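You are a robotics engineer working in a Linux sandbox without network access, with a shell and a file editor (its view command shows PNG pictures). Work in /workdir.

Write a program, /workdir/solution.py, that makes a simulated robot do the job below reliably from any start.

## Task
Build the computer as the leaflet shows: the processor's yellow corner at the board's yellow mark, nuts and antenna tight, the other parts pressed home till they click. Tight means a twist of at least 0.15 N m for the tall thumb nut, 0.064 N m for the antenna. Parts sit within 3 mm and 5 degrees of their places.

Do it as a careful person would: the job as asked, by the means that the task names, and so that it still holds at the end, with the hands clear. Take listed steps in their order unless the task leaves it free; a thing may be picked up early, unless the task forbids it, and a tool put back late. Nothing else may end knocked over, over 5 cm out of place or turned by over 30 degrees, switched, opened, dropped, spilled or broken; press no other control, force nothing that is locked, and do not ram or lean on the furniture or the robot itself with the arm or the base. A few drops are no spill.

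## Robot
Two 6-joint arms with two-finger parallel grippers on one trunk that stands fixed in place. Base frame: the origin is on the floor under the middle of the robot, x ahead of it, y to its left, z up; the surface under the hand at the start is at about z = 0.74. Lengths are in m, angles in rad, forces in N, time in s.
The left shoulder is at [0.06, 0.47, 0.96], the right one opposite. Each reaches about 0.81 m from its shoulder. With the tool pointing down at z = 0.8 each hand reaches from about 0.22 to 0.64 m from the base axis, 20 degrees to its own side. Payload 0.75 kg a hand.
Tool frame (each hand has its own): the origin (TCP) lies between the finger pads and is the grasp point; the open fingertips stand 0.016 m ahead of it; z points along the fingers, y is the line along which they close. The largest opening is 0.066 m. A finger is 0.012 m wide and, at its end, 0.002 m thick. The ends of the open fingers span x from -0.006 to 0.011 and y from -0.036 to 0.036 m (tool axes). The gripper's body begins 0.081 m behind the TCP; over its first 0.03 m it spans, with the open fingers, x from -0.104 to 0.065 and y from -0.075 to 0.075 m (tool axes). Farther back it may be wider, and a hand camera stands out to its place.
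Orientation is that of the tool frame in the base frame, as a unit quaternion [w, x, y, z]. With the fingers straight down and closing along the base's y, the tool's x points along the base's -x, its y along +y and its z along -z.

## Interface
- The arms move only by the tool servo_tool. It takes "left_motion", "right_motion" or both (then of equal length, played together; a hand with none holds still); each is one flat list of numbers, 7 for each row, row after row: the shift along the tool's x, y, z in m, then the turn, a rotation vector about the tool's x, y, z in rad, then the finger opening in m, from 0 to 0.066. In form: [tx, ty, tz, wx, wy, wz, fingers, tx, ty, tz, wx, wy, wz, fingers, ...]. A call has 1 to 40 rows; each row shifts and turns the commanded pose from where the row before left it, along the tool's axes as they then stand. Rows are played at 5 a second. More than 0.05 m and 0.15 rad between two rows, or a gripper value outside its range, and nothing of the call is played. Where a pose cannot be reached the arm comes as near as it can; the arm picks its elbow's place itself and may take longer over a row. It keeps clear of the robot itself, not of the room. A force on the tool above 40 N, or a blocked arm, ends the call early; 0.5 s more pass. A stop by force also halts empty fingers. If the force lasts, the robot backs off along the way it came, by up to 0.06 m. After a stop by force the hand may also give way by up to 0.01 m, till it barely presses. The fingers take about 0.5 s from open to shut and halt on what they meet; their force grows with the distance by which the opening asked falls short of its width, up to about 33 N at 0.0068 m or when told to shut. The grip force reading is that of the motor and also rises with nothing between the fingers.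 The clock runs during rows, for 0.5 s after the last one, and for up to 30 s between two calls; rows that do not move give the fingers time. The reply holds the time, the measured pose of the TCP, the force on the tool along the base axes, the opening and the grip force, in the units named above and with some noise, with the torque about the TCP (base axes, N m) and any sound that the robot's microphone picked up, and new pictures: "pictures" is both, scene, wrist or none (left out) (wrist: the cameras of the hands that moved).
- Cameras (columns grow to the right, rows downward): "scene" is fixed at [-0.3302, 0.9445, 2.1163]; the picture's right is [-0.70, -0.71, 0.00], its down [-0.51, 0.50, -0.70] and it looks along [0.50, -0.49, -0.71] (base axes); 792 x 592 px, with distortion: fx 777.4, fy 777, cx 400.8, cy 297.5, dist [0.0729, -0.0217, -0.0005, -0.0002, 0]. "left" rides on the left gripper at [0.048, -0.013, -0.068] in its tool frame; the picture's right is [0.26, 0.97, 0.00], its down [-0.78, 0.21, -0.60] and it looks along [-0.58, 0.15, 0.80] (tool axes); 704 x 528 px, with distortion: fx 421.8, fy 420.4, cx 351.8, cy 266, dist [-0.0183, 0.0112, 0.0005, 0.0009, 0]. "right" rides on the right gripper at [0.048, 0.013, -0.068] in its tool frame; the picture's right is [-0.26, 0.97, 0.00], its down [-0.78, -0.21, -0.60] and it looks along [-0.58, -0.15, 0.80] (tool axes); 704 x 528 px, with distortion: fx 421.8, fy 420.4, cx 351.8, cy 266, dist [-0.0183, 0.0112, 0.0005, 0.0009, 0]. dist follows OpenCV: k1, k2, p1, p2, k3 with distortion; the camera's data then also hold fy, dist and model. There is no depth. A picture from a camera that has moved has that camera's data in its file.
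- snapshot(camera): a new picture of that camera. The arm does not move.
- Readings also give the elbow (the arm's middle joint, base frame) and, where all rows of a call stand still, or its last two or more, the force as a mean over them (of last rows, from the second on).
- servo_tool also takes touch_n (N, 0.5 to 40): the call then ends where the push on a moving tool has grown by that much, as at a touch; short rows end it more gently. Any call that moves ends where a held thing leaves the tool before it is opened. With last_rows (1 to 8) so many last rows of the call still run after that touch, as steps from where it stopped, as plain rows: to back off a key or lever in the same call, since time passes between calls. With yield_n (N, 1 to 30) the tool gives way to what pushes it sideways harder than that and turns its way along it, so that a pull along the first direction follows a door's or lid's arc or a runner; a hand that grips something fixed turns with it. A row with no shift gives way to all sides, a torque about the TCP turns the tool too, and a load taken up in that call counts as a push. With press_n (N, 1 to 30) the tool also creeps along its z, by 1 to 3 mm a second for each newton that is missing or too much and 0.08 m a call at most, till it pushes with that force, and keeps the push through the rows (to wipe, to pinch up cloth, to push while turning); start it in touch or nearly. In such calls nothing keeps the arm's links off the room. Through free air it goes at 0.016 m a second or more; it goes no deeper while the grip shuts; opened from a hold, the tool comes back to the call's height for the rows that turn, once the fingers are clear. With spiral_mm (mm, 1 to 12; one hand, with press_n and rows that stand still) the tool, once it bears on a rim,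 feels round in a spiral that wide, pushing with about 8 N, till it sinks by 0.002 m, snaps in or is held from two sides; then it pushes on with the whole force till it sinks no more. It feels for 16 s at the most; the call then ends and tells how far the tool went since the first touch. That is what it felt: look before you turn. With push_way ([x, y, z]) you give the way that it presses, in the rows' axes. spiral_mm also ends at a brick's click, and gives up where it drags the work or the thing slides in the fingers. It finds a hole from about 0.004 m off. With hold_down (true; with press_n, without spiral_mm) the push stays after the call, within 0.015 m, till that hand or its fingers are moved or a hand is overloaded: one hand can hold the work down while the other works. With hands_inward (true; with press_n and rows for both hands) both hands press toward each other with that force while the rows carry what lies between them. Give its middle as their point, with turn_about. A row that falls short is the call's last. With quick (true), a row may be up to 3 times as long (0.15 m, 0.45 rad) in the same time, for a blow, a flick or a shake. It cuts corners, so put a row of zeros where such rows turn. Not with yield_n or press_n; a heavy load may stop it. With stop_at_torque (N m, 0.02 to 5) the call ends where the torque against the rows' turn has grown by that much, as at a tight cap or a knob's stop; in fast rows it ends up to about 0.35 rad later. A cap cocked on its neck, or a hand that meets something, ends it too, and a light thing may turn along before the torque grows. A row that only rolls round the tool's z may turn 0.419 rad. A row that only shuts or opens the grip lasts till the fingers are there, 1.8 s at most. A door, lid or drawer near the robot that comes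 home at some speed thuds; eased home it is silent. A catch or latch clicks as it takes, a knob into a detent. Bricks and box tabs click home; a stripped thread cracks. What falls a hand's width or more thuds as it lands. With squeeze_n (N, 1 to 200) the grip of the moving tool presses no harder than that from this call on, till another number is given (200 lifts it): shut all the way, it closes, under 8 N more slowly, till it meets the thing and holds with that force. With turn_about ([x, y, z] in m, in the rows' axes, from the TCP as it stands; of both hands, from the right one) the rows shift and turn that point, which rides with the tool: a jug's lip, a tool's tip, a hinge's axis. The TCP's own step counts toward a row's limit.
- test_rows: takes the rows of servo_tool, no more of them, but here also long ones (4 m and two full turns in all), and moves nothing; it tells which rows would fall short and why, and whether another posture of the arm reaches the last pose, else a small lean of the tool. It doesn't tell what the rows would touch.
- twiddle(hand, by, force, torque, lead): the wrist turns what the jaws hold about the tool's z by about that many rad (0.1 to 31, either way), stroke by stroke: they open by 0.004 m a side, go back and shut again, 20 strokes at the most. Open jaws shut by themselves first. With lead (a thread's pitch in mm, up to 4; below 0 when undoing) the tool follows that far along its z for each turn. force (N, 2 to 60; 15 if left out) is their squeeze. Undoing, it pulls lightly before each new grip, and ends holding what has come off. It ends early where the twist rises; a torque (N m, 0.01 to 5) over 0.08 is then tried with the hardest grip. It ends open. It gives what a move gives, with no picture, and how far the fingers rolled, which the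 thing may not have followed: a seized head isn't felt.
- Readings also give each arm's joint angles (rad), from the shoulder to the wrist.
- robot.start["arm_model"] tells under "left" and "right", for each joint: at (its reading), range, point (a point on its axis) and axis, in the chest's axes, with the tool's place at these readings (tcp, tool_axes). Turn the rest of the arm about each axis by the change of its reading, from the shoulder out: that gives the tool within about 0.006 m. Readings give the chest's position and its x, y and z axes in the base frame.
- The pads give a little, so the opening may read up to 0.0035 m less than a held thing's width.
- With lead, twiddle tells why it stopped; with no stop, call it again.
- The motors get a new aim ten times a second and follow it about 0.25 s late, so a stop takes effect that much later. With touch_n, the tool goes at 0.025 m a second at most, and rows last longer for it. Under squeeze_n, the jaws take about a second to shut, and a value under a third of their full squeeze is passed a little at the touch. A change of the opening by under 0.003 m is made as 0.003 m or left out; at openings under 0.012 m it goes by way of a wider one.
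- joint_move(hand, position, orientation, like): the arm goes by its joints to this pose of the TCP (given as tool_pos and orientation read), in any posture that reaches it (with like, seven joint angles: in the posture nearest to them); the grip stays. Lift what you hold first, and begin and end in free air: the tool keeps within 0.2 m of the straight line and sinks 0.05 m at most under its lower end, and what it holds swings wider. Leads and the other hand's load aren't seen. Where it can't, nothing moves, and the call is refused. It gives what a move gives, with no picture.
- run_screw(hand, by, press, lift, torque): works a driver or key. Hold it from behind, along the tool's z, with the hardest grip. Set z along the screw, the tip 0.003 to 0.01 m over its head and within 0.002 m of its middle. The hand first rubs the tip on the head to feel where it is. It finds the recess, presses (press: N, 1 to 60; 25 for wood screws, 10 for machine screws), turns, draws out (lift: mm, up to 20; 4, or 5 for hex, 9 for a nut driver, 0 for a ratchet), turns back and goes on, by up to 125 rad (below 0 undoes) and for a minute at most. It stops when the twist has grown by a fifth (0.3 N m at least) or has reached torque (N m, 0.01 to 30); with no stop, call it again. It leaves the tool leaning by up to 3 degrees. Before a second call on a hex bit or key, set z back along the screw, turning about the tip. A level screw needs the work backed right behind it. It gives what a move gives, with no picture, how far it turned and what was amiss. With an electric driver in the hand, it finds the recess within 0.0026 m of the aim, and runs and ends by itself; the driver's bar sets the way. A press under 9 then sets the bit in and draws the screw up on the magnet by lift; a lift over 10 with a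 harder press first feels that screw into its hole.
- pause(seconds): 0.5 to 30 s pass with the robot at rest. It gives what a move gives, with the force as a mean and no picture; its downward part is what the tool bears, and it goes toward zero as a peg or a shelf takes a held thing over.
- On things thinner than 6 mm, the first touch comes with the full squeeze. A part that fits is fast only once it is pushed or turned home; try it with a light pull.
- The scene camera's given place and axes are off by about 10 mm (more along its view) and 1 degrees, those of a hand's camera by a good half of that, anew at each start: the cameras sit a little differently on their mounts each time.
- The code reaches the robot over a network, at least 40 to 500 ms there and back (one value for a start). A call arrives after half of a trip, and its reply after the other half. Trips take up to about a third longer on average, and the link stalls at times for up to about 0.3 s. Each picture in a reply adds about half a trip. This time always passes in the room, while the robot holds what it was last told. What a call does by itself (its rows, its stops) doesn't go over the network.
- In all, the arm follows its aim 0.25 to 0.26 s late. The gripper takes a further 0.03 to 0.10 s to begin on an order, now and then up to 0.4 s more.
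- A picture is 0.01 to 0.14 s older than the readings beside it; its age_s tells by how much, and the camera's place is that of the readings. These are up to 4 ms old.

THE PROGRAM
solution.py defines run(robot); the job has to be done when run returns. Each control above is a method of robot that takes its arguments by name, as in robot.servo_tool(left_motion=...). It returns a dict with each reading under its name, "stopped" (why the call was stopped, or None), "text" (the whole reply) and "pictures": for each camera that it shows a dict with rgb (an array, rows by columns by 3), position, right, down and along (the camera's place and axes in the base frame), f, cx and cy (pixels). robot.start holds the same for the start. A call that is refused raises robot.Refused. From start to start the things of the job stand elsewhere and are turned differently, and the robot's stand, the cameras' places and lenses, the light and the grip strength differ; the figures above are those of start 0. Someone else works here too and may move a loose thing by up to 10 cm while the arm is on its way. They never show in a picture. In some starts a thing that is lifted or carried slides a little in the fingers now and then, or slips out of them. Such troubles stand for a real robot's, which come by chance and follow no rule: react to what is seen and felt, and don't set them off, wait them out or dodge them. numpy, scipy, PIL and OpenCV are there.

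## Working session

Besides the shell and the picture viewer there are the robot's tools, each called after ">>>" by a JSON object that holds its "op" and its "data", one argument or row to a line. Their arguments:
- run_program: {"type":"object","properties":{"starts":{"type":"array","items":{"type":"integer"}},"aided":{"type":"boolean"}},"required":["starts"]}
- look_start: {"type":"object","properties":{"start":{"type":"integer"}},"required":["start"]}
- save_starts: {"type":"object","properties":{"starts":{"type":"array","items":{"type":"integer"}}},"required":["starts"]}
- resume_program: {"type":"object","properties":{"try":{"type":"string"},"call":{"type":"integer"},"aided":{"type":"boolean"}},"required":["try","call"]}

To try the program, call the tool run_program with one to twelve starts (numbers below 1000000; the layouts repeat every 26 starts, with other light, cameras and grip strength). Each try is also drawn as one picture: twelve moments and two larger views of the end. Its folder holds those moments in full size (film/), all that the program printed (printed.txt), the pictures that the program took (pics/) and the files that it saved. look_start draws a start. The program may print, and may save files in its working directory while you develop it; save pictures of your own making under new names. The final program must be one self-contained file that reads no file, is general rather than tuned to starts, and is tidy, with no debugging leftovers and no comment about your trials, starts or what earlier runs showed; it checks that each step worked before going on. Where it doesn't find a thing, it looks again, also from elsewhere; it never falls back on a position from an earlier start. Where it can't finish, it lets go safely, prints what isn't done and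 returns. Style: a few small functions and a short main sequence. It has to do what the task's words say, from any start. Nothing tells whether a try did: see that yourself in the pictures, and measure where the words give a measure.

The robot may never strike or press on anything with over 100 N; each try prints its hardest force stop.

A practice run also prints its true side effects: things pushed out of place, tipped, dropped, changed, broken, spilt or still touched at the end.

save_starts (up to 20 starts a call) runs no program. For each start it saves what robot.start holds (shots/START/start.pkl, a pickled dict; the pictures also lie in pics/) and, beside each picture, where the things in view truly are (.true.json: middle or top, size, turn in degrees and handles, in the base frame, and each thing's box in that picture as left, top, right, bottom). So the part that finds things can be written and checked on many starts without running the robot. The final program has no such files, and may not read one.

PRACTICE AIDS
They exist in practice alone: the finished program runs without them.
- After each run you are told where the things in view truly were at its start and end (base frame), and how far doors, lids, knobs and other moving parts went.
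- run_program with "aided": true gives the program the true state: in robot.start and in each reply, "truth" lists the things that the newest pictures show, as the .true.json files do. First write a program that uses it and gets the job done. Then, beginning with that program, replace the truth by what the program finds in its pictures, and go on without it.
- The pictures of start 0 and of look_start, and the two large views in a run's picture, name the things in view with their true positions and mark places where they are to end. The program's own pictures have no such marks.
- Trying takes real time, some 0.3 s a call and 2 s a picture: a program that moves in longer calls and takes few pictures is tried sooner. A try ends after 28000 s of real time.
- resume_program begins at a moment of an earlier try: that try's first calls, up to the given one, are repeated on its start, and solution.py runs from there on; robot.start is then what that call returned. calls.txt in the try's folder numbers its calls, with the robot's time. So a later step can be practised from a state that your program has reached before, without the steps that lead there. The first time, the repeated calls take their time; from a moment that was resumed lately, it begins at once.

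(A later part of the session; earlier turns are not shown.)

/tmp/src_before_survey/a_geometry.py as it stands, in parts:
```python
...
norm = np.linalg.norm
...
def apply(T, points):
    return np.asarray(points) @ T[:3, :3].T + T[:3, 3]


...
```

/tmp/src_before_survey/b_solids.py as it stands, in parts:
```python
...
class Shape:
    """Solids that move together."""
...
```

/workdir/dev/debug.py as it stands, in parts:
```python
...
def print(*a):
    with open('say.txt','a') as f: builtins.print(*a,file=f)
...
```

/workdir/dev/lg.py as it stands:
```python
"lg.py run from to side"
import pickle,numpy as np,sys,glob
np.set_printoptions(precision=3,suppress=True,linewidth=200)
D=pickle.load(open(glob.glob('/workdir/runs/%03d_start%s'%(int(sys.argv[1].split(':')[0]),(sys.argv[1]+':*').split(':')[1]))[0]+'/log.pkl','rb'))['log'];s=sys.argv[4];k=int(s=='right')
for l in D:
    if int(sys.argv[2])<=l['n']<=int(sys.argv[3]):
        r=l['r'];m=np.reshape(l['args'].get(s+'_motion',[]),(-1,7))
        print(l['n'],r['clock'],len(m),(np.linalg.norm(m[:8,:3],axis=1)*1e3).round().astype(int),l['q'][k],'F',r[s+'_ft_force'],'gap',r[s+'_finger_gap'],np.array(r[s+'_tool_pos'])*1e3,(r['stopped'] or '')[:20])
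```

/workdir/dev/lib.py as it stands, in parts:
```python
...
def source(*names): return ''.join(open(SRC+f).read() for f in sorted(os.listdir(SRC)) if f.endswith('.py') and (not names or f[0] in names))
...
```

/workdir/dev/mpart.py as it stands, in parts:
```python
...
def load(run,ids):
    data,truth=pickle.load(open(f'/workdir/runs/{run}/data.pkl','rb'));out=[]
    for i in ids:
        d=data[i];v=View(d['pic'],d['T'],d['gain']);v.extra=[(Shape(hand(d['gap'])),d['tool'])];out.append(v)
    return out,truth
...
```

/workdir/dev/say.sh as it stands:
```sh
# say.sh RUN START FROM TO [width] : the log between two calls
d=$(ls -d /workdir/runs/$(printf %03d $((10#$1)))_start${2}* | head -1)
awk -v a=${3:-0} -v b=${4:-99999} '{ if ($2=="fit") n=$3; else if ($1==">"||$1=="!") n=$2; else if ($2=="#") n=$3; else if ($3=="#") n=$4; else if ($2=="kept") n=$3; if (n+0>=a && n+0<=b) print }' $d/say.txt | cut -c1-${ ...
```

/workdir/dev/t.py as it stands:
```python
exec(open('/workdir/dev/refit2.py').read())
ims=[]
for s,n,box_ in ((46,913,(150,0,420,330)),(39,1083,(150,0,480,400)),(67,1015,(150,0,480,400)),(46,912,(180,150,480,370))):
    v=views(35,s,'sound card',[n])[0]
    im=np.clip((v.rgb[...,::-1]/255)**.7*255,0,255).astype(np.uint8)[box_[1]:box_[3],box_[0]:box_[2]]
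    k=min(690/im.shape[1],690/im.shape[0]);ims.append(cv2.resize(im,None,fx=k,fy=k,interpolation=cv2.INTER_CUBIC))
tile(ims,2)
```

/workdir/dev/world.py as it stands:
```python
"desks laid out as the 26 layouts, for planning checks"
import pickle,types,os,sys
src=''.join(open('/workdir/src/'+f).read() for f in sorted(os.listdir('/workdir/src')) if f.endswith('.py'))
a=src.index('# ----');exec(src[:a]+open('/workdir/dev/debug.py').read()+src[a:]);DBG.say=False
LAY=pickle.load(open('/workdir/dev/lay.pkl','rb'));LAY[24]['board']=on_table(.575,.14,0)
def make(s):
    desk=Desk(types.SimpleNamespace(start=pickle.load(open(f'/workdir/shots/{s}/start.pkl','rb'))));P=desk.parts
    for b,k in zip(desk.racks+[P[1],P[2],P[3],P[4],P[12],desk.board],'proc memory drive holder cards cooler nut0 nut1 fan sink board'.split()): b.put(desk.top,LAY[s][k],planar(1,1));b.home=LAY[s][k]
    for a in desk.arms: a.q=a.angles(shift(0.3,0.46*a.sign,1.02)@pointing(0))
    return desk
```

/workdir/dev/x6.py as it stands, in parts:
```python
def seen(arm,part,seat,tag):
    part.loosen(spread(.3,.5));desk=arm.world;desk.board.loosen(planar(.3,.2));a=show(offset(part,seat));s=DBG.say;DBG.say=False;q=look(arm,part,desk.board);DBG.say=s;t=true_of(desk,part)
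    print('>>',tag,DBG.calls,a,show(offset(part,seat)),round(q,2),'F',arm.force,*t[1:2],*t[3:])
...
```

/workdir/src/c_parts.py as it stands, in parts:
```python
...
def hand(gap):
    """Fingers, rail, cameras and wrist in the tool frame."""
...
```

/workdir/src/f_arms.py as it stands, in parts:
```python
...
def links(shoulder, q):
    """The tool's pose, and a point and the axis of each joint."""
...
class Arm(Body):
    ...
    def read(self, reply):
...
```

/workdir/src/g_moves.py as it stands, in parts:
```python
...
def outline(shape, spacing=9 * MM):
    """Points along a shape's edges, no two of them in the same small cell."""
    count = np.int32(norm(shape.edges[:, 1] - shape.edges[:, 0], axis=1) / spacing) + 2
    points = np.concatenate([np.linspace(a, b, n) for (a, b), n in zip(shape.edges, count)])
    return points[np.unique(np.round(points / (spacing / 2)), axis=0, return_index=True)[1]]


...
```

```bash
cd /workdir && python3 - <<'E'
import pickle,numpy as np
np.set_printoptions(precision=3,suppress=True,linewidth=200)
D=pickle.load(open('runs/035_start46/log.pkl','rb'))['log']
last=None
for l in D:
    t=l['r'].get('truth') or []
    t=t['things'] if isinstance(t,dict) else t
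    n=sorted([(tuple(x['centre']),x['tilt']) for x in t if 'nut' in x['name']])
    if n and n!=last and l['n']<330 and l['r'].get('truth'): print(l['n'],l['r']['clock'],n,l['r']['left_tool_pos']);last=n
E
bash dev/say.sh 035 46 150 215 170 | grep -v "fit " | head -60
```

```text
1 2.6 [((0.629, 0.417, 0.76), 0), ((0.632, 0.364, 0.76), 0)] [0.3036, 0.4572, 1.0202]
189 343.4 [((0.553, 0.38, 0.749), 82), ((0.629, 0.417, 0.76), 0)] [0.6255, 0.3607, 0.8277]
190 344.1 [((0.54, 0.383, 0.749), 82), ((0.629, 0.417, 0.76), 0)] [0.6253, 0.3607, 0.8273]
235 418.5 [((0.54, 0.383, 0.749), 82), ((0.629, 0.416, 0.76), 1)] [0.6261, 0.416, 0.7857]
237 422.4 [((0.54, 0.383, 0.749), 82), ((0.626, 0.417, 0.793), 1)] [0.6233, 0.417, 0.8188]
238 426.5 [((0.408, 0.105, 0.834), 2), ((0.54, 0.383, 0.749), 82)] [0.4049, 0.1055, 0.8612]
239 430.0 [((0.407, 0.105, 0.832), 2), ((0.54, 0.383, 0.749), 82)] [0.4042, 0.1059, 0.8599]
242 433.6 [((0.404, 0.099, 0.809), 0), ((0.54, 0.383, 0.749), 82)] [0.4013, 0.0997, 0.8364]
243 434.4 [((0.404, 0.099, 0.808), 0), ((0.54, 0.383, 0.749), 82)] [0.4012, 0.0998, 0.8361]
244 435.4 [((0.403, 0.099, 0.807), 0), ((0.54, 0.383, 0.749), 82)] [0.401, 0.1, 0.8349]
245 436.9 [((0.401, 0.1, 0.805), 0), ((0.54, 0.383, 0.749), 82)] [0.3987, 0.101, 0.8327]
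246 438.0 [((0.401, 0.102, 0.805), 1), ((0.54, 0.383, 0.749), 82)] [0.3994, 0.1023, 0.8321]
247 439.3 [((0.403, 0.101, 0.805), 0), ((0.54, 0.383, 0.749), 82)] [0.4004, 0.1016, 0.8323]
248 440.5 [((0.401, 0.103, 0.805), 1), ((0.54, 0.383, 0.749), 82)] [0.3995, 0.1034, 0.8323]
249 441.3 [((0.401, 0.102, 0.805), 1), ((0.54, 0.383, 0.749), 82)] [0.3996, 0.1033, 0.8324]
250 442.3 [((0.402, 0.102, 0.805), 1), ((0.54, 0.383, 0.749), 82)] [0.3998, 0.1032, 0.8324]
251 443.9 [((0.402, 0.101, 0.804), 1), ((0.54, 0.383, 0.749), 82)] [0.3997, 0.1019, 0.8315]
252 445.1 [((0.403, 0.1, 0.804), 0), ((0.54, 0.383, 0.749), 82)] [0.4009, 0.1008, 0.8313]
253 446.3 [((0.401, 0.101, 0.804), 1), ((0.54, 0.383, 0.749), 82)] [0.3986, 0.1018, 0.8311]
254 447.5 [((0.403, 0.1, 0.807), 0), ((0.54, 0.383, 0.749), 82)] [0.4008, 0.1011, 0.8341]
255 450.6 [((0.404, 0.099, 0.804), 2), ((0.54, 0.383, 0.749), 82)] [0.4025, 0.0995, 0.8309]
258 454.1 [((0.401, 0.101, 0.802), 2), ((0.54, 0.383, 0.749), 82)] [0.3993, 0.1024, 0.829]
259 454.8 [((0.401, 0.101, 0.802), 1), ((0.54, 0.383, 0.749), 82)] [0.3992, 0.1026, 0.8294]
261 457.3 [((0.401, 0.1, 0.806), 0), ((0.54, 0.383, 0.749), 82)] [0.399, 0.1018, 0.8327]
262 458.5 [((0.402, 0.1, 0.806), 0), ((0.54, 0.383, 0.749), 82)] [0.3995, 0.102, 0.8327]
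263 459.6 [((0.402, 0.101, 0.805), 0), ((0.54, 0.383, 0.749), 82)] [0.3998, 0.103, 0.832]
264 461.1 [((0.401, 0.102, 0.805), 0), ((0.54, 0.383, 0.749), 82)] [0.3993, 0.1037, 0.8325]
265 461.9 [((0.402, 0.102, 0.806), 0), ((0.54, 0.383, 0.749), 82)] [0.3995, 0.1038, 0.8328]
267 464.5 [((0.404, 0.101, 0.807), 0), ((0.54, 0.383, 0.749), 82)] [0.402, 0.1025, 0.834]
268 465.6 [((0.402, 0.101, 0.804), 0), ((0.54, 0.383, 0.749), 82)] [0.3993, 0.1026, 0.8313]
269 466.8 [((0.401, 0.101, 0.804), 0), ((0.54, 0.383, 0.749), 82)] [0.3985, 0.103, 0.8315]
270 468.0 [((0.401, 0.1, 0.805), 0), ((0.54, 0.383, 0.749), 82)] [0.399, 0.1023, 0.8317]
271 471.2 [((0.401, 0.101, 0.799), 0), ((0.54, 0.383, 0.749), 82)] [0.3991, 0.1035, 0.8262]
284 493.6 [((0.401, 0.101, 0.798), 0), ((0.54, 0.383, 0.749), 82)] [0.3998, 0.0989, 0.8238]
292 508.6 [((0.401, 0.101, 0.797), 0), ((0.54, 0.383, 0.749), 82)] [0.4001, 0.0988, 0.8222]
300 524.2 [((0.401, 0.101, 0.796), 0), ((0.54, 0.383, 0.749), 82)] [0.4, 0.0989, 0.822]
306 536.6 [((0.401, 0.101, 0.795), 0), ((0.54, 0.383, 0.749), 82)] [0.4001, 0.0989, 0.8212]
311 550.7 [((0.401, 0.101, 0.794), 0), ((0.54, 0.383, 0.749), 82)] [0.4001, 0.099, 0.8205]
321 590.4 [((0.401, 0.101, 0.793), 0), ((0.54, 0.383, 0.749), 82)] [0.4, 0.0988, 0.8192]
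shut # 151 p [764.5 303.9 773.8] lag [ 1.  3.  5. -5. -3.  7.] F [-9.7  3.4  3.9] gap 55.5
== kept 152 picked cooler t 270.2
   . left travel [0.443 0.111 0.842] spare 0.007 3
  ! 153 servo_tool {} stopped in row 3 (left hand): the force on the tool passed its limit at 40 N (the readings are from after the stop); the commanded pose is now the m
   . left travel [0.443 0.111 0.842] spare 0.007 3
  ! 154 servo_tool {} stopped in row 5 (left hand): the force on the tool passed its limit at 40 N (the readings are from after the stop); the commanded pose is now the m
   . left travel [0.443 0.111 0.842] spare 0.007 3
   . watch 5
   . right travel [ 0.491 -0.012  0.951] spare 0.007 1
  > 159 [ 2.5  0.7 41.7  0.3 -1.1  0. ] [ 4.4  1.2 40.8  0.8 -4.5  0.1] [0.79 0.96 0.71 0.57] F [-1.1  0.4  1.3] true z 65 [ 4.  12.1  0.1] 5
  > 162 [-1.4  1.6 16.8  0.2 -0.3  0.3] [-1.3  1.6 16.7  0.2 -0.2  0.3] [0.81 0.95 0.7  0.69] F [-5.7  7.   1.8] true z 45 [ 4.3 11.4 -0.8] 0
  > 168 [ 0.6 -1.  17.  -0.5 -0.1 -0.1] [ 0.6 -1.  16.8 -0.5 -0.  -0. ] [0.82 0.95 0.71 0.71] F [-4.7  6.3  0.9] true z 45 [ 4.  10.7 -0.8] 1
  > 175 [-0.9  0.7  9.4 -0.2  0.2  0.2] [-0.7  0.8  8.7 -0.1  0.2  0.1] [0.82 0.94 0.72 0.71] F [-2.5  4.5  2. ] true z 38 [ 3.7 11.4 -0.9] 0
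  > 178 [-0.8  1.   3.6 -0.2  0.2  0.2] [-0.6  0.9  3.4 -0.2  0.2  0.2] [0.82 0.92 0.75 0.7 ] F [1.  0.4 2.4] true z 32 [ 3.8 11.6 -0.1] 0
press 5 # 179 p [441.8 111.2 803.6] lag [ -2.  18.   2.  -4.  -3. -11.] F [-1.   3.9  6.5] gap 55.5
  > 181 [-0.4  0.8 -0.2  0.1  0.3  0.1] [-0.6  0.9 -0.2  0.2  0.2  0.1] [0.83 0.92 0.74 0.67] F [-1.1  3.5  7.8] true z 29 [ 3.9 11.4 -0.7] 0
  > 186 [-0.6  1.  -0.2  0.2  0.2  0.2] [-1.6  1.2 -0.1  0.8  0.1  0.1] [0.79 0.82 0.74 0.88] F [ 1.9 -0.4 -7.4] true z 29 [ 3.  11.7 -0.6] 0
== kept 186 placed cooler t 332.1
   . ===== thumb nut
   . right travel [ 0.3  -0.46  1.02] spare 0.007 1
   . plan [ -4.6   0.   45.3   0.  -15.    0. ] -30.0 [-0.2   0.82  1.24  0.04  0.81 -0.26] [-0.72  0.74  1.28  0.02  0.85 -0.19]
   . left travel [0.628 0.38  0.827] spare 0.0048 2
190 mishap I have lost the thumb nut
== kept 190 mishap  t 344.1
   . left travel [0.532 0.404 1.006] spare 0.007 1
   . recognise thumb nut [(np.float64(0.34), 0.59, array([0.548, 0.396]), 0)]
   . left travel [0.45  0.446 1.006] spare 0.007 1
   . recognise thumb nut [(np.float64(0.52), 0.68, array([0.54, 0.4 ]), 0), (np.float64(0.53), 0.59, array([0.524, 0.404]), 0)]
   . left travel [0.593 0.36  1.006] spare 0.007 1
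   . recognise thumb nut []
   . left travel [0.524 0.346 0.934] spare 0.007 1
   . recognise thumb nut [(np.float64(0.22), 0.58, array([0.548, 0.388]), 0), (np.float64(0.27), 0.52, array([0.528, 0.396]), 0)]
   . left travel [0.447 0.388 0.934] spare 0.007 1
   . recognise thumb nut [(np.float64(0.32), 0.68, array([0.532, 0.396]), 0), (np.float64(0.16), 0.57, array([0.516, 0.4  ]), 0), (np.float64(0.31), 0.55, array([0.548, 0
   . left travel [0.582 0.303 0.934] spare 0.007 1
   . recognise thumb nut [(np.float64(0.2), 0.52, array([0.552, 0.384]), 0)]
   . left travel [0.585 0.397 0.96 ] spare 0.007 1
   . recognise thumb nut []
   . left travel [0.488 0.421 0.956] spare 0.007 1
   . recognise thumb nut [(np.float64(0.28), 0.62, array([0.54 , 0.396]), 0), (np.float64(0.25), 0.52, array([0.524, 0.4  ]), 0)]
   . left travel [0.611 0.356 0.948] spare 0.007 1
   . recognise thumb nut []
SKIP thumb nut I cannot find the thumb nut
   . left travel [0.3  0.46 1.02] spare 0.007 1
   . ===== thumb nut
   . plan [ -3.1   0.   45.2   0.  -10.    0. ] -60.0 [-0.09  0.85  1.19  0.    0.92 -0.13] [-0.8   0.58  1.57 -0.09  0.82  0.32]
   . left travel [0.626 0.432 0.826] spare 0.007 1
```

```bash
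cd /workdir && python3 - <<'E'
import pickle,numpy as np,glob
np.set_printoptions(precision=3,suppress=True,linewidth=200)
for d in sorted(glob.glob('runs/03[0-5]_start*')):
    try: D=pickle.load(open(d+'/log.pkl','rb'))['log']
    except Exception as e: continue
    known=[];out=[]
    for l in D:
        t=l['r'].get('truth') or []
        t=t['things'] if isinstance(t,dict) else t
        tools=[np.array(l['r'][s+'_tool_pos']) for s in('left','right')];gaps=[l['r'][s+'_finger_gap'] for s in ('left','right')]
        for x in t:
            c=np.array(x['centre']);same=[k for k in known if k[0]==x['name']]
            if l['n']<=2 and not any(np.linalg.norm(k[1]-c)<.002 for k in same): known.append([x['name'],c,False]);continue
            if not same: continue
            k=min(same,key=lambda k:np.linalg.norm(k[1]-c))
            near=min(np.linalg.norm(p-c) for p in tools)
            if k[2]: continue
            if np.linalg.norm(k[1]-c)>.012 and abs(k[1][2]-c[2])<.013 and all(g>.06 or np.linalg.norm(p-c)>.2 for g,p in zip(gaps,tools)) and x['name'] in('processor','cooler','tall thumb nut','cooler fan','purple heat sink') and c[2]<.765 and np.linalg.norm(k[1]-c)<.13:
                out.append((l['n'],x['name'],((c-k[1])*1e3).round(),x['tilt'],round(near,2)));k[2]=True
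    print(d[5:],len(D),bool(known),out)
E
```

```text
030_start32 37 False []
031_start26 153 True []
031_start29 184 True [(182, 'cooler', array([-15.,   5.,   0.]), 0, np.float64(0.04))]
031_start35 171 True []
031_start38 183 True [(137, 'cooler', array([-11.,  10.,   0.]), 0, np.float64(0.04))]
031_start42 152 True []
031_start49 199 True []
032_start27 74 True []
032_start28 108 True []
032_start29 106 True []
032_start30 76 True []
032_start31 80 True []
032_start33 81 True []
032_start34 113 True []
032_start36 168 True []
032_start39 105 True []
032_start40 105 True []
032_start41 85 True []
032_start49 111 True []
034_start27 382 False []
034_start36 1144 False []
034_start41 1076 False []
034_start49 333 False []
035_start29 1152 True [(147, 'cooler', array([-43.,  -2.,   0.]), 0, np.float64(0.03))]
035_start31 1030 True []
035_start33 997 True []
035_start34 1123 True []
035_start35 1068 True []
035_start38 1006 True [(128, 'cooler', array([-36.,   9.,   0.]), 0, np.float64(0.04))]
035_start39 1241 True []
035_start40 1267 True []
035_start46 967 True [(189, 'tall thumb nut', array([-79.,  16., -11.]), 82, np.float64(0.11))]
035_start50 1045 True [(151, 'cooler', array([-39.,  -3.,   0.]), 0, np.float64(0.04))]
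035_start67 1094 True []
035_start75 1066 True []
```

```bash
cd /workdir && grep -h "out of reach" runs/03[45]_start*/say.txt | cut -c1-190 | sed 's/approached as far as the arm can//' ; python3 dev/lg.py 35:38 954 972 left | cut -c1-150; cat dev/ed.py; cat dev/t3.sh; cat dev/fake.py | head -40
```

```text
  ! 1069 servo_tool {} None ["left hand out of reach, : row 4 (row 4: the arm would meet the robot's body; short by 0.006 m and 0.0 rad)"]
  ! 1070 servo_tool {} None ["left hand out of reach, : row 1 (row 1: the arm would meet the robot's body; short by 0.034 m and 0.017 rad)"]
  ! 1071 servo_tool {} None ["left hand out of reach, : row 1 (row 1: the arm would meet the robot's body; short by 0.032 m and 0.017 rad)"]
  ! 1072 servo_tool {} None ["left hand out of reach, : row 1 (row 1: the arm would meet the robot's body; short by 0.033 m and 0.017 rad)"]
  ! 1073 servo_tool {} None ["left hand out of reach, : row 1 (row 1: the arm would meet the robot's body; short by 0.033 m and 0.017 rad)"]
  ! 1074 servo_tool {} None ["left hand out of reach, : row 1 (row 1: the arm would meet the robot's body; short by 0.008 m and 0.0 rad)"]
  ! 1075 servo_tool {} None ["left hand out of reach, : row 1 (row 1: the arm would meet the robot's body; short by 0.008 m and 0.0 rad)"]
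  ! 1076 servo_tool {} None ["left hand out of reach, : row 1 (row 1: the arm would meet the robot's body; short by 0.01 m and 0.0 rad)"]
  ! 1077 servo_tool {} None ["left hand out of reach, : row 1 (row 1: the arm would meet the robot's body; short by 0.01 m and 0.0 rad)"]
  ! 1078 servo_tool {} None ["left hand out of reach, : row 1 (row 1: the arm would meet the robot's body; short by 0.009 m and 0.017 rad)"]
  ! 1079 servo_tool {} None ["left hand out of reach, : row 1 (row 1: the arm would meet the robot's body; short by 0.009 m and 0.017 rad)"]
  ! 1080 servo_tool {} None ["left hand out of reach, : row 1 (row 1: the arm would meet the robot's body; short by 0.009 m and 0.017 rad)"]
  ! 1081 servo_tool {} None ["left hand out of reach, : row 1 (row 1: the arm would meet the robot's body; short by 0.009 m and 0.017 rad)"]
  ! 1082 servo_tool {} None ["left hand out of reach, : row 1 (row 1: the arm would meet the robot's body; short by 0.01 m and 0.017 rad)"]
  ! 1083 servo_tool {} None ["left hand out of reach, : row 1 (row 1: the arm would meet the robot's body; short by 0.01 m and 0.017 rad)"]
  ! 1084 servo_tool {} None ["left hand out of reach, : row 1 (row 1: the arm would meet the robot's body; short by 0.009 m and 0.017 rad)"]
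  ! 1085 servo_tool {} None ["left hand out of reach, : row 1 (row 1: the arm would meet the robot's body; short by 0.01 m and 0.017 rad)"]
  ! 1086 servo_tool {} None ["left hand out of reach, : row 1 (row 1: the arm would meet the robot's body; short by 0.01 m and 0.035 rad)"]
  ! 1087 servo_tool {} None ["left hand out of reach, : row 1 (row 1: the arm would meet the robot's body; short by 0.01 m and 0.035 rad)"]
  ! 1088 servo_tool {} None ["left hand out of reach, : row 1 (row 1: the arm would meet the robot's body; short by 0.011 m and 0.035 rad)"]
  ! 1089 servo_tool {} None ["left hand out of reach, : row 1 (row 1: the arm would meet the robot's body; short by 0.011 m and 0.035 rad)"]
  ! 1090 servo_tool {} None ["left hand out of reach, : row 1 (row 1: the arm would meet the robot's body; short by 0.01 m and 0.035 rad)"]
  ! 1091 servo_tool {} None ["left hand out of reach, : row 1 (row 1: the arm would meet the robot's body; short by 0.011 m and 0.035 rad)"]
  ! 1092 servo_tool {} None ["left hand out of reach, : row 1 (row 1: the arm would meet the robot's body; short by 0.011 m and 0.035 rad)"]
  ! 1093 servo_tool {} None ["left hand out of reach, : row 1 (row 1: the arm would meet the robot's body; short by 0.011 m and 0.035 rad)"]
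  ! 1094 servo_tool {} None ["left hand out of reach, : row 1 (row 1: the arm would meet the robot's body; short by 0.011 m and 0.035 rad)"]
  ! 1095 servo_tool {} None ["left hand out of reach, : row 1 (row 1: the arm would meet the robot's body; short by 0.012 m and 0.035 rad)"]
  ! 1096 servo_tool {} None ["left hand out of reach, : row 1 (row 1: the arm would meet the robot's body; short by 0.012 m and 0.035 rad)"]
  ! 1097 servo_tool {} None ["left hand out of reach, : row 1 (row 1: the arm would meet the robot's body; short by 0.011 m and 0.035 rad)"]
  ! 1098 servo_tool {} None ["left hand out of reach, : row 1 (row 1: the arm would meet the robot's body; short by 0.01 m and 0.035 rad)"]
  ! 1102 servo_tool {} None ["left hand out of reach, : row 27 (row 27: the arm would meet the robot's body; short by 0.003 m and 0.017 rad)"]
  ! 1103 servo_tool {} None ["left hand out of reach, : row 10 (row 10: the arm would meet the robot's body; short by 0.003 m and 0.0 rad)"]
  ! 1104 servo_tool {} None ["left hand out of reach, : row 2 (row 2: the arm would meet the robot's body; short by 0.003 m and 0.0 rad)"]
  ! 1105 servo_tool {} None ["left hand out of reach, : row 5 (row 5: the arm would meet the robot's body; short by 0.003 m and 0.0 rad)"]
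  ! 1106 servo_tool {} None ["left hand out of reach, : row 14 (row 14: the arm would meet the robot's body; short by 0.003 m and 0.0 rad)"]
  ! 1107 servo_tool {} None ["left hand out of reach, : row 31 (row 31: the arm would meet the robot's body; short by 0.003 m and 0.0 rad)"]
  ! 1108 servo_tool {} None ["left hand out of reach, : row 17 (row 17: the arm would meet the robot's body; short by 0.003 m and 0.0 rad)"]
  ! 1109 servo_tool {} None ["left hand out of reach, : row 6 (row 6: the arm would meet the robot's body; short by 0.003 m and 0.0 rad)"]
  ! 1111 servo_tool {} None ["left hand out of reach, : row 1 (row 1: the arm would meet the robot's body; short by 0.012 m and 0.07 rad)"]
  ! 82 servo_tool {} None ["right hand out of reach, : row 5 (row 5: the arm would meet the robot's body; short by 0.007 m and 0.0 rad)"]
  ! 126 servo_tool {} None ['right hand out of reach, : row 39 (row 39: joint 6 at its end (1 is at the shoulder); short by 0.012 m and 0.07 rad)']
  ! 521 servo_tool {} None ["right hand out of reach, : row 2 (row 2: the arm would meet the robot's body; short by 0.009 m and 0.052 rad)"]
  ! 805 servo_tool {} None ["left hand out of reach, : row 21 (row 21: the arm would meet the robot's body; short by 0.003 m and 0.0 rad)"]
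  ! 925 servo_tool {} None ["left hand out of reach, : row 4 (row 4: the arm would meet the robot's body; short by 0.004 m and 0.0 rad)"]
  ! 926 servo_tool {} None ["left hand out of reach, : row 1 (row 1: the arm would meet the robot's body; short by 0.012 m and 0.0 rad)"]
  ! 927 servo_tool {} None ["left hand out of reach, : row 1 (row 1: the arm would meet the robot's body; short by 0.006 m and 0.0 rad)"]
  ! 954 servo_tool {} None ["left hand out of reach, : row 24 (row 24: the arm would meet the robot's body; short by 0.028 m and 0.017 rad)"]
  ! 955 servo_tool {} None ["left hand out of reach, : row 1 (row 1: the arm would meet the robot's body; short by 0.014 m and 0.0 rad)"]
  ! 956 servo_tool {} None ["left hand out of reach, : row 1 (row 1: the arm would meet the robot's body; short by 0.007 m and 0.0 rad)"]
  ! 963 servo_tool {} None ["left hand out of reach, : row 11 (row 11: the arm would meet the robot's body; short by 0.007 m and 0.105 rad)"]
  ! 964 servo_tool {} None ["left hand out of reach, : row 1 (row 1: the arm would meet the robot's body; short by 0.006 m and 0.087 rad)"]
  ! 965 servo_tool {} None ["left hand out of reach, : row 1 (row 1: the arm would meet the robot's body; short by 0.004 m and 0.052 rad)"]
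  ! 869 servo_tool {} None ['left hand out of reach, : row 24 (row 24: the arm would meet the other arm; short by 0.033 m and 0.017 rad)']
  ! 870 servo_tool {} None ['left hand out of reach, : row 1 (row 1: the arm would meet the other arm; short by 0.013 m and 0.0 rad)']
  ! 871 servo_tool {} None ['left hand out of reach, : row 1 (row 1: the arm would meet the other arm; short by 0.008 m and 0.0 rad)']
  ! 1072 servo_tool {} None ["left hand out of reach, : row 24 (row 24: the arm would meet the robot's body; short by 0.019 m and 0.0 rad)"]
  ! 1073 servo_tool {} None ["left hand out of reach, : row 1 (row 1: the arm would meet the robot's body; short by 0.012 m and 0.0 rad)"]
  ! 1074 servo_tool {} None ["left hand out of reach, : row 1 (row 1: the arm would meet the robot's body; short by 0.009 m and 0.0 rad)"]
  ! 216 servo_tool {} None ["left hand out of reach, : row 20 (row 20: the arm would meet the robot's body; short by 0.007 m and 0.0 rad)"]
  ! 246 servo_tool {} None ["left hand out of reach, : row 20 (row 20: the arm would meet the robot's body; short by 0.024 m and 0.017 rad)"]
  ! 250 servo_tool {} None ["left hand out of reach, : row 21 (row 21: the arm would meet the robot's body; short by 0.039 m and 0.0 rad)"]
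  ! 253 servo_tool {} None ["left hand out of reach, : row 20 (row 20: the arm would meet the robot's body; short by 0.008 m and 0.0 rad)"]
  ! 274 servo_tool {} None ["left hand out of reach, : row 20 (row 20: the arm would meet the robot's body; short by 0.017 m and 0.017 rad)"]
  ! 276 servo_tool {} stopped in row 5 (left hand): the force on the tool passed its limit at 40 N (the readings are from after the stop); the commanded pose is now the measured one ['left h
  ! 278 servo_tool {} None ["left hand out of reach, : row 19 (row 19: the arm would meet the robot's body; short by 0.005 m and 0.0 rad)"]
  ! 281 servo_tool {} None ["left hand out of reach, : row 19 (row 19: the arm would meet the robot's body; short by 0.005 m and 0.0 rad)"]
  ! 305 servo_tool {} None ["left hand out of reach, : row 20 (row 20: the arm would meet the robot's body; short by 0.037 m and 0.017 rad)"]
  ! 309 servo_tool {} None ["left hand out of reach, : row 21 (row 21: the arm would meet the robot's body; short by 0.028 m and 0.0 rad)"]
  ! 312 servo_tool {} None ["left hand out of reach, : row 20 (row 20: the arm would meet the robot's body; short by 0.009 m and 0.0 rad)"]
  ! 339 servo_tool {} None ["left hand out of reach, : row 20 (row 20: the arm would meet the robot's body; short by 0.02 m and 0.0 rad)"]
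  ! 342 servo_tool {} None ["left hand out of reach, : row 20 (row 20: the arm would meet the robot's body; short by 0.017 m and 0.0 rad)"]
  ! 366 servo_tool {} None ["left hand out of reach, : row 20 (row 20: the arm would meet the robot's body; short by 0.014 m and 0.017 rad)"]
  ! 370 servo_tool {} None ["left hand out of reach, : row 21 (row 21: the arm would meet the robot's body; short by 0.021 m and 0.0 rad)"]
  ! 373 servo_tool {} None ["left hand out of reach, : row 21 (row 21: the arm would meet the robot's body; short by 0.03 m and 0.0 rad)"]
  ! 1032 servo_tool {} None ["right hand out of reach, : row 1 (row 1: the arm can't take that pose from this posture; short by 0.0 m and 0.052 rad)"]
954 2030.4 25 [10 10  9  9  9 10 11 12] [-1.433  0.043  2.665  1.957  0.705 -1.   ] F [2.0, -3.0, 5.7] gap 0.066 [221.2 182.7 867.6] 
955 2031.5 3 [13 14  0] [-1.433  0.043  2.666  1.957  0.705 -1.002] F [1.7, -2.4, 5.3] gap 0.066 [221.  183.  867.3] 
956 2032.6 5 [7 7 7 7 0] [-1.435  0.043  2.667  1.957  0.707 -1.002] F [1.4, -1.8, 6.0] gap 0.066 [220.7 183.4 867.1] 
957 2034.3 4 [0 0 0 0] [-1.435  0.043  2.668  1.957  0.707 -1.002] F [0.9, -2.0, 4.4] gap 0.066 [220.7 183.8 866.9] 
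958 2035.7 3 [0 0 0] [-1.435  0.043  2.669  1.957  0.707 -1.002] F [0.5, -0.5, 4.7] gap 0.066 [220.6 184.2 866.6] 
959 2038.2 8 [8 8 7 7 7 7 7 7] [-1.44  -0.182  2.641  1.632  0.666 -0.59 ] F [1.4, 0.1, -7.5] gap 0.066 [221.4 190.3 916.1] 
960 2039.9 0 [] [-1.441 -0.184  2.64   1.632  0.667 -0.59 ] F [0.5, 0.2, -7.6] gap 0.066 [221.1 189.7 916.9] 
961 2042.6 0 [] [-1.441 -0.185  2.638  1.632  0.666 -0.59 ] F [0.7, -0.5, -6.4] gap 0.066 [221.3 188.9 917.8] 
962 2044.1 0 [] [-1.441 -0.185  2.637  1.632  0.667 -0.59 ] F [1.0, -2.4, -5.8] gap 0.066 [221.3 188.6 918.2] 
963 2047.4 24 [23 22 20 19 17 16 14 13] [-1.    -0.234  2.637  0.371  0.676 -0.218] F [6.5, -3.0, -4.5] gap 0.0655 [211.4 318.4 850.3] 
964 2048.5 18 [6 6 5 5 5 6 6 7] [-1.001 -0.234  2.636  0.371  0.677 -0.223] F [5.8, -3.1, -7.2] gap 0.0655 [211.3 318.5 850.3] 
965 2049.7 32 [3 3 3 3 3 3 3 3] [-1.002 -0.234  2.637  0.371  0.678 -0.223] F [6.0, -2.7, -7.1] gap 0.0655 [211.2 318.5 850.4] 
966 2051.3 4 [0 0 0 0] [-1.002 -0.234  2.637  0.371  0.678 -0.223] F [5.9, -3.8, -5.9] gap 0.0655 [211.2 318.5 850.4] 
967 2052.8 3 [0 0 0] [-1.002 -0.235  2.637  0.371  0.678 -0.225] F [6.9, -3.8, -6.8] gap 0.0657 [211.2 318.5 850.5] 
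968 2055.3 8 [7 7 7 7 7 7 7 7] [-0.998 -0.417  2.561  0.29   0.911 -0.122] F [0.6, -0.2, -8.9] gap 0.066 [209.7 321.4 902.4] 
969 2057.0 0 [] [-1.    -0.42   2.559  0.289  0.914 -0.122] F [1.2, -0.3, -7.6] gap 0.066 [209.5 321.1 903.2] 
970 2059.6 0 [] [-0.999 -0.42   2.557  0.289  0.914 -0.122] F [1.2, -2.0, -6.6] gap 0.066 [210.1 320.6 903.9] 
971 2061.1 0 [] [-0.999 -0.42   2.556  0.289  0.914 -0.122] F [2.0, -1.6, -5.9] gap 0.066 [210.3 320.3 904.2] 
972 2064.9 14 [13 11 10  9  8  8  9  9] [-0.443 -0.297  2.645 -1.208  0.717  0.239] F [1.8, -0.7, 4.9] gap 0.066 [240.5 248.8 915.1] 
def sub(f,a,b):
    import glob
    f=glob.glob('/workdir/src/'+f+'*')[0];s=open(f).read();assert a in s,(f,a);open(f,'w').write(s.replace(a,b,1))
def between(f,a,b,new):
    import glob
    f=glob.glob('/workdir/src/'+f+'*')[0];s=open(f).read();i=s.index(a);j=s.index(b,i+1) if b else len(s);open(f,'w').write(s[:i]+new+s[j:])
cd /workdir; python3 dev/t.py 0 1 2 3 4 5 6 7 8 9 10 11 12 > /tmp/a.txt 2>&1 & python3 dev/t.py 13 14 15 16 17 18 19 20 21 22 23 24 25 > /tmp/b.txt 2>&1; wait; cat /tmp/a.txt /tmp/b.txt | sed 's/  */ /g;s/ \.//g;s/ ln[0-9]* sk[-0-9]* p\[[^]]*\]//g'
"a crude stand-in robot for checks of syntax and planning: perfect kinematics, start pictures, every fit succeeds"
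import sys,pickle,os,json,numpy as np
n=sys.argv[1] if len(sys.argv)>1 else 0
os.makedirs('/tmp/w',exist_ok=True);os.chdir('/tmp/w')
g={'__name__':'sol'};exec(compile(open('/workdir/solution.py').read(),'solution.py','exec'),g)
class Rob:
    Refused=RuntimeError
    def __init__(s):
        s.start=pickle.load(open(f'/workdir/shots/{n}/start.pkl','rb'));s.start['truth']=json.load(open(f'/workdir/shots/{n}/pics/000_scene.true.json'))['things'];s.r=dict(s.start,text='');s.T={}
    def sync(s):
        for a in s.desk.arms:
            if a.name not in s.T: s.T[a.name]=[g['links'](a.shoulder,a.q+a.lag)[0],a.q];s.r[a.name+'_finger_gap']=a.gap
    def servo_tool(s,**k):
        s.sync()
        for a in s.desk.arms:
            T,q=s.T[a.name]
            for row in np.reshape(k.get(a.name+'_motion',[]),(-1,7)):
                assert np.linalg.norm(row[:3])<=.05 and np.linalg.norm(row[3:6])<=(.419 if np.linalg.norm(row[3:5])<1e-9 else .15),row
                T=g['moved'](T,row[:6]);c=g['joints'](a.shoulder,T);q=np.clip(q,c-g['LAG'][1],c-g['LAG'][0])
                if c[2]<.3: print('FAKE: stretched',a.name,c.round(2))
                near=min(s.desk.parts,key=lambda p:np.linalg.norm(p.pose()[:3,3]-T[:3,3]) if p.known() else 9)
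                s.r[a.name+'_finger_gap']=row[6] or near.width
            s.T[a.name]=[T,q];s.r[a.name+'_joint angles']=np.insert(q*np.where([1,0,0,1,0,1],-a.sign,1),2,0);s.r[a.name+'_tool_pos']=g['links'](a.shoulder,q)[0][:3,3]
        return dict(s.r,text='heard: fake click',left_torque=[0,0,.4],right_torque=[0,0,.4],stopped='torque' if 'stop_at_torque' in k else None)
    def __getattr__(s,n): return lambda **k: s.servo_tool()
rob=Rob();real=g['World'].fit;init=g['Desk'].__init__
def patched(s,r): init(s,r);rob.desk=s
g['Desk'].__init__=patched
g['World'].fit=lambda s,v,b,*a,**k: 1.0
g['run'](rob)
```

```bash
cd /workdir && cat dev/t2.py | head -50; cat > dev/tb.py <<'E'
exec(open('/workdir/dev/lib.py').read());exec(source('f','g'))
import glob
H=Shape(hand(.066));P=outline(H);seen=[]
for d in sorted(glob.glob('/workdir/runs/03[45]_start*')):
    for l in pickle.load(open(d+'/log.pkl','rb'))['log']:
        t=l['r']['text']
        if "robot's body" in t:
            k=int('right hand out' in t);q=l['q'][k];sh=np.array([.06,.47*(1-2*k),.96]);T,pts,_=links(sh,q)
            if any(norm(q-s)<.05 for s in seen): continue
            seen.append(q);p=apply(T,P);m=p[p[:,0].argmin()]
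            print(d[-11:],l['n'],k,q.round(2),'tcp',T[:3,3].round(2),'wrist',pts[4].round(2),'minx',m.round(3),'dist sh',norm(p-sh,axis=1).min().round(3),'axis',norm((p-sh)[:,:2],axis=1).min().round(3))
E
python3 dev/tb.py; python3 -c "
import pickle;s=pickle.load(open('/workdir/shots/0/start.pkl','rb'));print(s['arm_model']['left']['point'][:3],s['chest position'])"
```

```text
exec(open('/workdir/dev/world.py').read())
for s in (3,12,24):
    d=make(s);L,R=d.arms;c=d.parts[1];print(s,c.local[:2,3],yaw_of(c.local)/DEG)
    room=Clearance(L,[c],OPEN)
    for off in (0,-.015):
      for h in (0,-90,90,180):
        for lean in (35,45,55,65):
            T=c.pose()@pinch((off*np.cos(h*DEG),off*np.sin(h*DEG),.016),h*DEG,lean*DEG);q=L.angles(T)
            if q[2]>.25: print(off,h,lean,q.round(2),L.angles(up(T,.04))[2].round(2),round(room(q)*1e3))
034_start36 1069 0 [-1.3   0.43  2.02  0.74  0.68 -1.87] tcp [0.25 0.11 0.8 ] wrist [0.16 0.11 0.98] minx [0.12  0.078 0.975] dist sh 0.315 axis 0.307
034_start36 1102 0 [-1.99  0.77  1.08  1.72  1.77 -1.45] tcp [ 0.03 -0.07  1.09] wrist [-0.16 -0.02  1.05] minx [-0.188 -0.063  1.07 ] dist sh 0.469 axis 0.455
034_start41 82 1 [ 1.28  0.34  2.35 -2.52  0.72 -1.84] tcp [ 0.26 -0.06  0.87] wrist [ 0.14 -0.2   0.95] minx [ 0.096 -0.193  0.929] dist sh 0.248 axis 0.246
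034_start41 521 1 [ 1.29  0.43  2.18 -2.53  0.65 -1.85] tcp [ 0.26 -0.01  0.86] wrist [ 0.15 -0.15  0.95] minx [ 0.104 -0.151  0.927] dist sh 0.293 axis 0.291
035_start34 805 0 [-1.57  0.46  1.86  1.02  1.08 -0.54] tcp [0.21 0.06 0.87] wrist [0.06 0.06 1.  ] minx [0.022 0.031 0.98 ] dist sh 0.354 axis 0.351
035_start35 925 0 [-1.19  0.11  2.69  2.57  0.74  1.78] tcp [0.26 0.17 0.87] wrist [0.13 0.29 0.97] minx [0.085 0.288 0.947] dist sh 0.15 axis 0.15
035_start38 954 0 [-1.43  0.04  2.66  1.96  0.7  -1.  ] tcp [0.22 0.18 0.87] wrist [0.09 0.27 0.99] minx [0.041 0.266 0.964] dist sh 0.15 axis 0.15
035_start38 963 0 [-1.   -0.23  2.64  0.37  0.68 -0.22] tcp [0.21 0.32 0.85] wrist [0.16 0.31 1.04] minx [0.108 0.299 0.942] dist sh 0.139 axis 0.137
035_start39 1072 0 [-1.45  0.01  2.67  1.88  0.67 -1.  ] tcp [0.21 0.19 0.87] wrist [0.08 0.27 0.99] minx [0.036 0.265 0.972] dist sh 0.149 axis 0.148
035_start40 216 0 [-0.66  0.11  2.67 -0.06  0.3  -0.14] tcp [0.22 0.34 0.77] wrist [0.22 0.35 0.97] minx [0.152 0.349 0.868] dist sh 0.159 axis 0.138
035_start40 246 0 [-0.67  0.09  2.66 -0.17  0.32  0.07] tcp [0.22 0.33 0.78] wrist [0.22 0.34 0.98] minx [0.155 0.349 0.875] dist sh 0.166 axis 0.146
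035_start40 250 0 [-0.67  0.07  2.65 -0.04  0.34 -2.65] tcp [0.23 0.33 0.78] wrist [0.22 0.34 0.98] minx [0.143 0.333 0.893] dist sh 0.108 axis 0.105
035_start40 253 0 [-0.66  0.11  2.64 -0.05  0.34 -2.6 ] tcp [0.23 0.33 0.78] wrist [0.22 0.34 0.97] minx [0.146 0.337 0.888] dist sh 0.113 axis 0.109
035_start40 274 0 [-0.67  0.1   2.7  -0.08  0.25 -0.21] tcp [0.22 0.34 0.77] wrist [0.21 0.35 0.97] minx [0.148 0.344 0.867] dist sh 0.148 axis 0.133
035_start40 305 0 [-0.66  0.11  2.66 -0.2   0.29  0.17] tcp [0.23 0.33 0.77] wrist [0.22 0.35 0.97] minx [0.157 0.292 0.89 ] dist sh 0.167 axis 0.148
035_start40 309 0 [-0.66  0.09  2.66 -0.04  0.29 -2.61] tcp [0.23 0.33 0.78] wrist [0.22 0.35 0.98] minx [0.145 0.336 0.886] dist sh 0.112 axis 0.107
[[0.06, 0.47, -0.048], [0.06, 0.47, 0.0], [0.06, 0.47, 0.0]] [-0.0001, -0.0, 0.96]
```

View /workdir/start0/pics/000_scene.png

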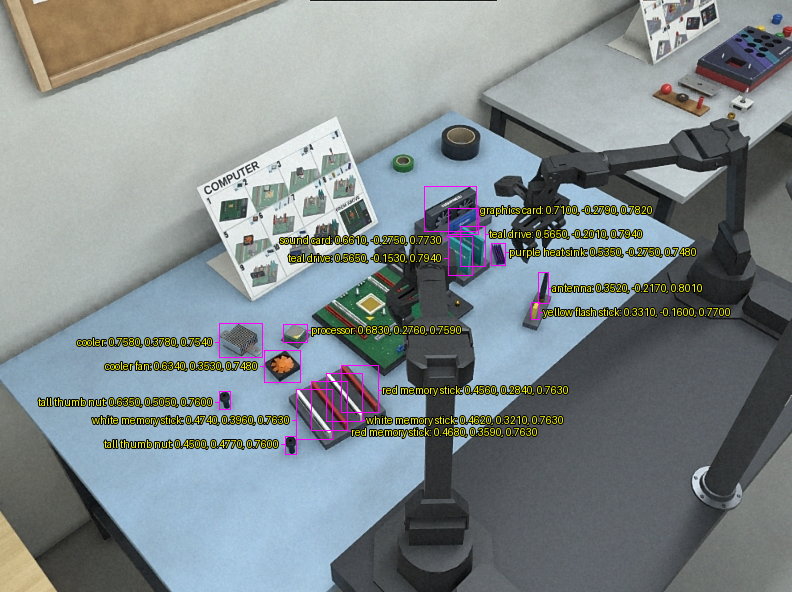

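```bash
cd /workdir && python3 - <<'E'
s=open('dev/tb.py').read()
s=s[:s.index("            print(")]+"""            near=p[p[:,0]<.2];dd=np.hypot(np.maximum(p[:,0]-.15,0),np.maximum(p[:,2]-.775,0));i=dd.argmin()
            print(d[-11:],l['n'],k,'platform',dd.min().round(3),p[i].round(3),'tool pt',(P[i]*1e3).round(),'axis',norm((p-sh)[:,:2],axis=1).min().round(3),(P[norm((p-sh)[:,:2],axis=1).argmin()]*1e3).round())
"""
open('dev/tb.py','w').write(s)
E
python3 dev/tb.py
```

```text
034_start36 1069 0 platform 0.072 [0.154 0.136 0.847] tool pt [ 62.  25. -86.] axis 0.307 [  24.   75. -115.]
034_start36 1102 0 platform 0.231 [-0.169 -0.042  1.006] tool pt [  35.  -35. -215.] axis 0.455 [  24.   75. -115.]
034_start41 82 1 platform 0.063 [ 0.172 -0.123  0.834] tool pt [ 24. -75. -81.] axis 0.246 [ -35.  -35. -215.]
034_start41 521 1 platform 0.062 [ 0.175 -0.076  0.832] tool pt [ 24. -75. -81.] axis 0.291 [ -35.  -35. -215.]
035_start34 805 0 platform 0.066 [0.166 0.068 0.839] tool pt [  7. -49. -15.] axis 0.351 [  62.  -25. -100.]
035_start35 925 0 platform 0.07 [0.161 0.231 0.844] tool pt [ 24.  75. -81.] axis 0.15 [ -35.   35. -215.]
035_start38 954 0 platform 0.068 [0.155 0.205 0.843] tool pt [-22. -58. -40.] axis 0.15 [  35.  -35. -215.]
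035_start38 963 0 platform 0.059 [0.182 0.31  0.824] tool pt [  8. -35.  18.] axis 0.137 [  62.  -25. -100.]
035_start39 1072 0 platform 0.069 [0.169 0.199 0.842] tool pt [-14. -47. -19.] axis 0.148 [  35.  -35. -215.]
035_start40 216 0 platform 0.038 [0.186 0.302 0.786] tool pt [ 15. -49. -15.] axis 0.138 [  62.   25. -100.]
035_start40 246 0 platform 0.039 [0.187 0.296 0.787] tool pt [ 13. -46.  -7.] axis 0.146 [  62.   25. -100.]
035_start40 250 0 platform 0.039 [0.184 0.323 0.793] tool pt [-12.  44. -12.] axis 0.105 [-104.   25. -160.]
035_start40 253 0 platform 0.036 [0.181 0.33  0.793] tool pt [-14.  47. -19.] axis 0.109 [-104.   25. -160.]
035_start40 274 0 platform 0.04 [0.188 0.298 0.788] tool pt [ 15. -49. -15.] axis 0.133 [  62.   25. -100.]
035_start40 305 0 platform 0.036 [0.183 0.297 0.79 ] tool pt [ 15. -49. -15.] axis 0.148 [  62.    8. -100.]
035_start40 309 0 platform 0.039 [0.184 0.326 0.793] tool pt [-14.  47. -19.] axis 0.107 [-104.   25. -160.]
```

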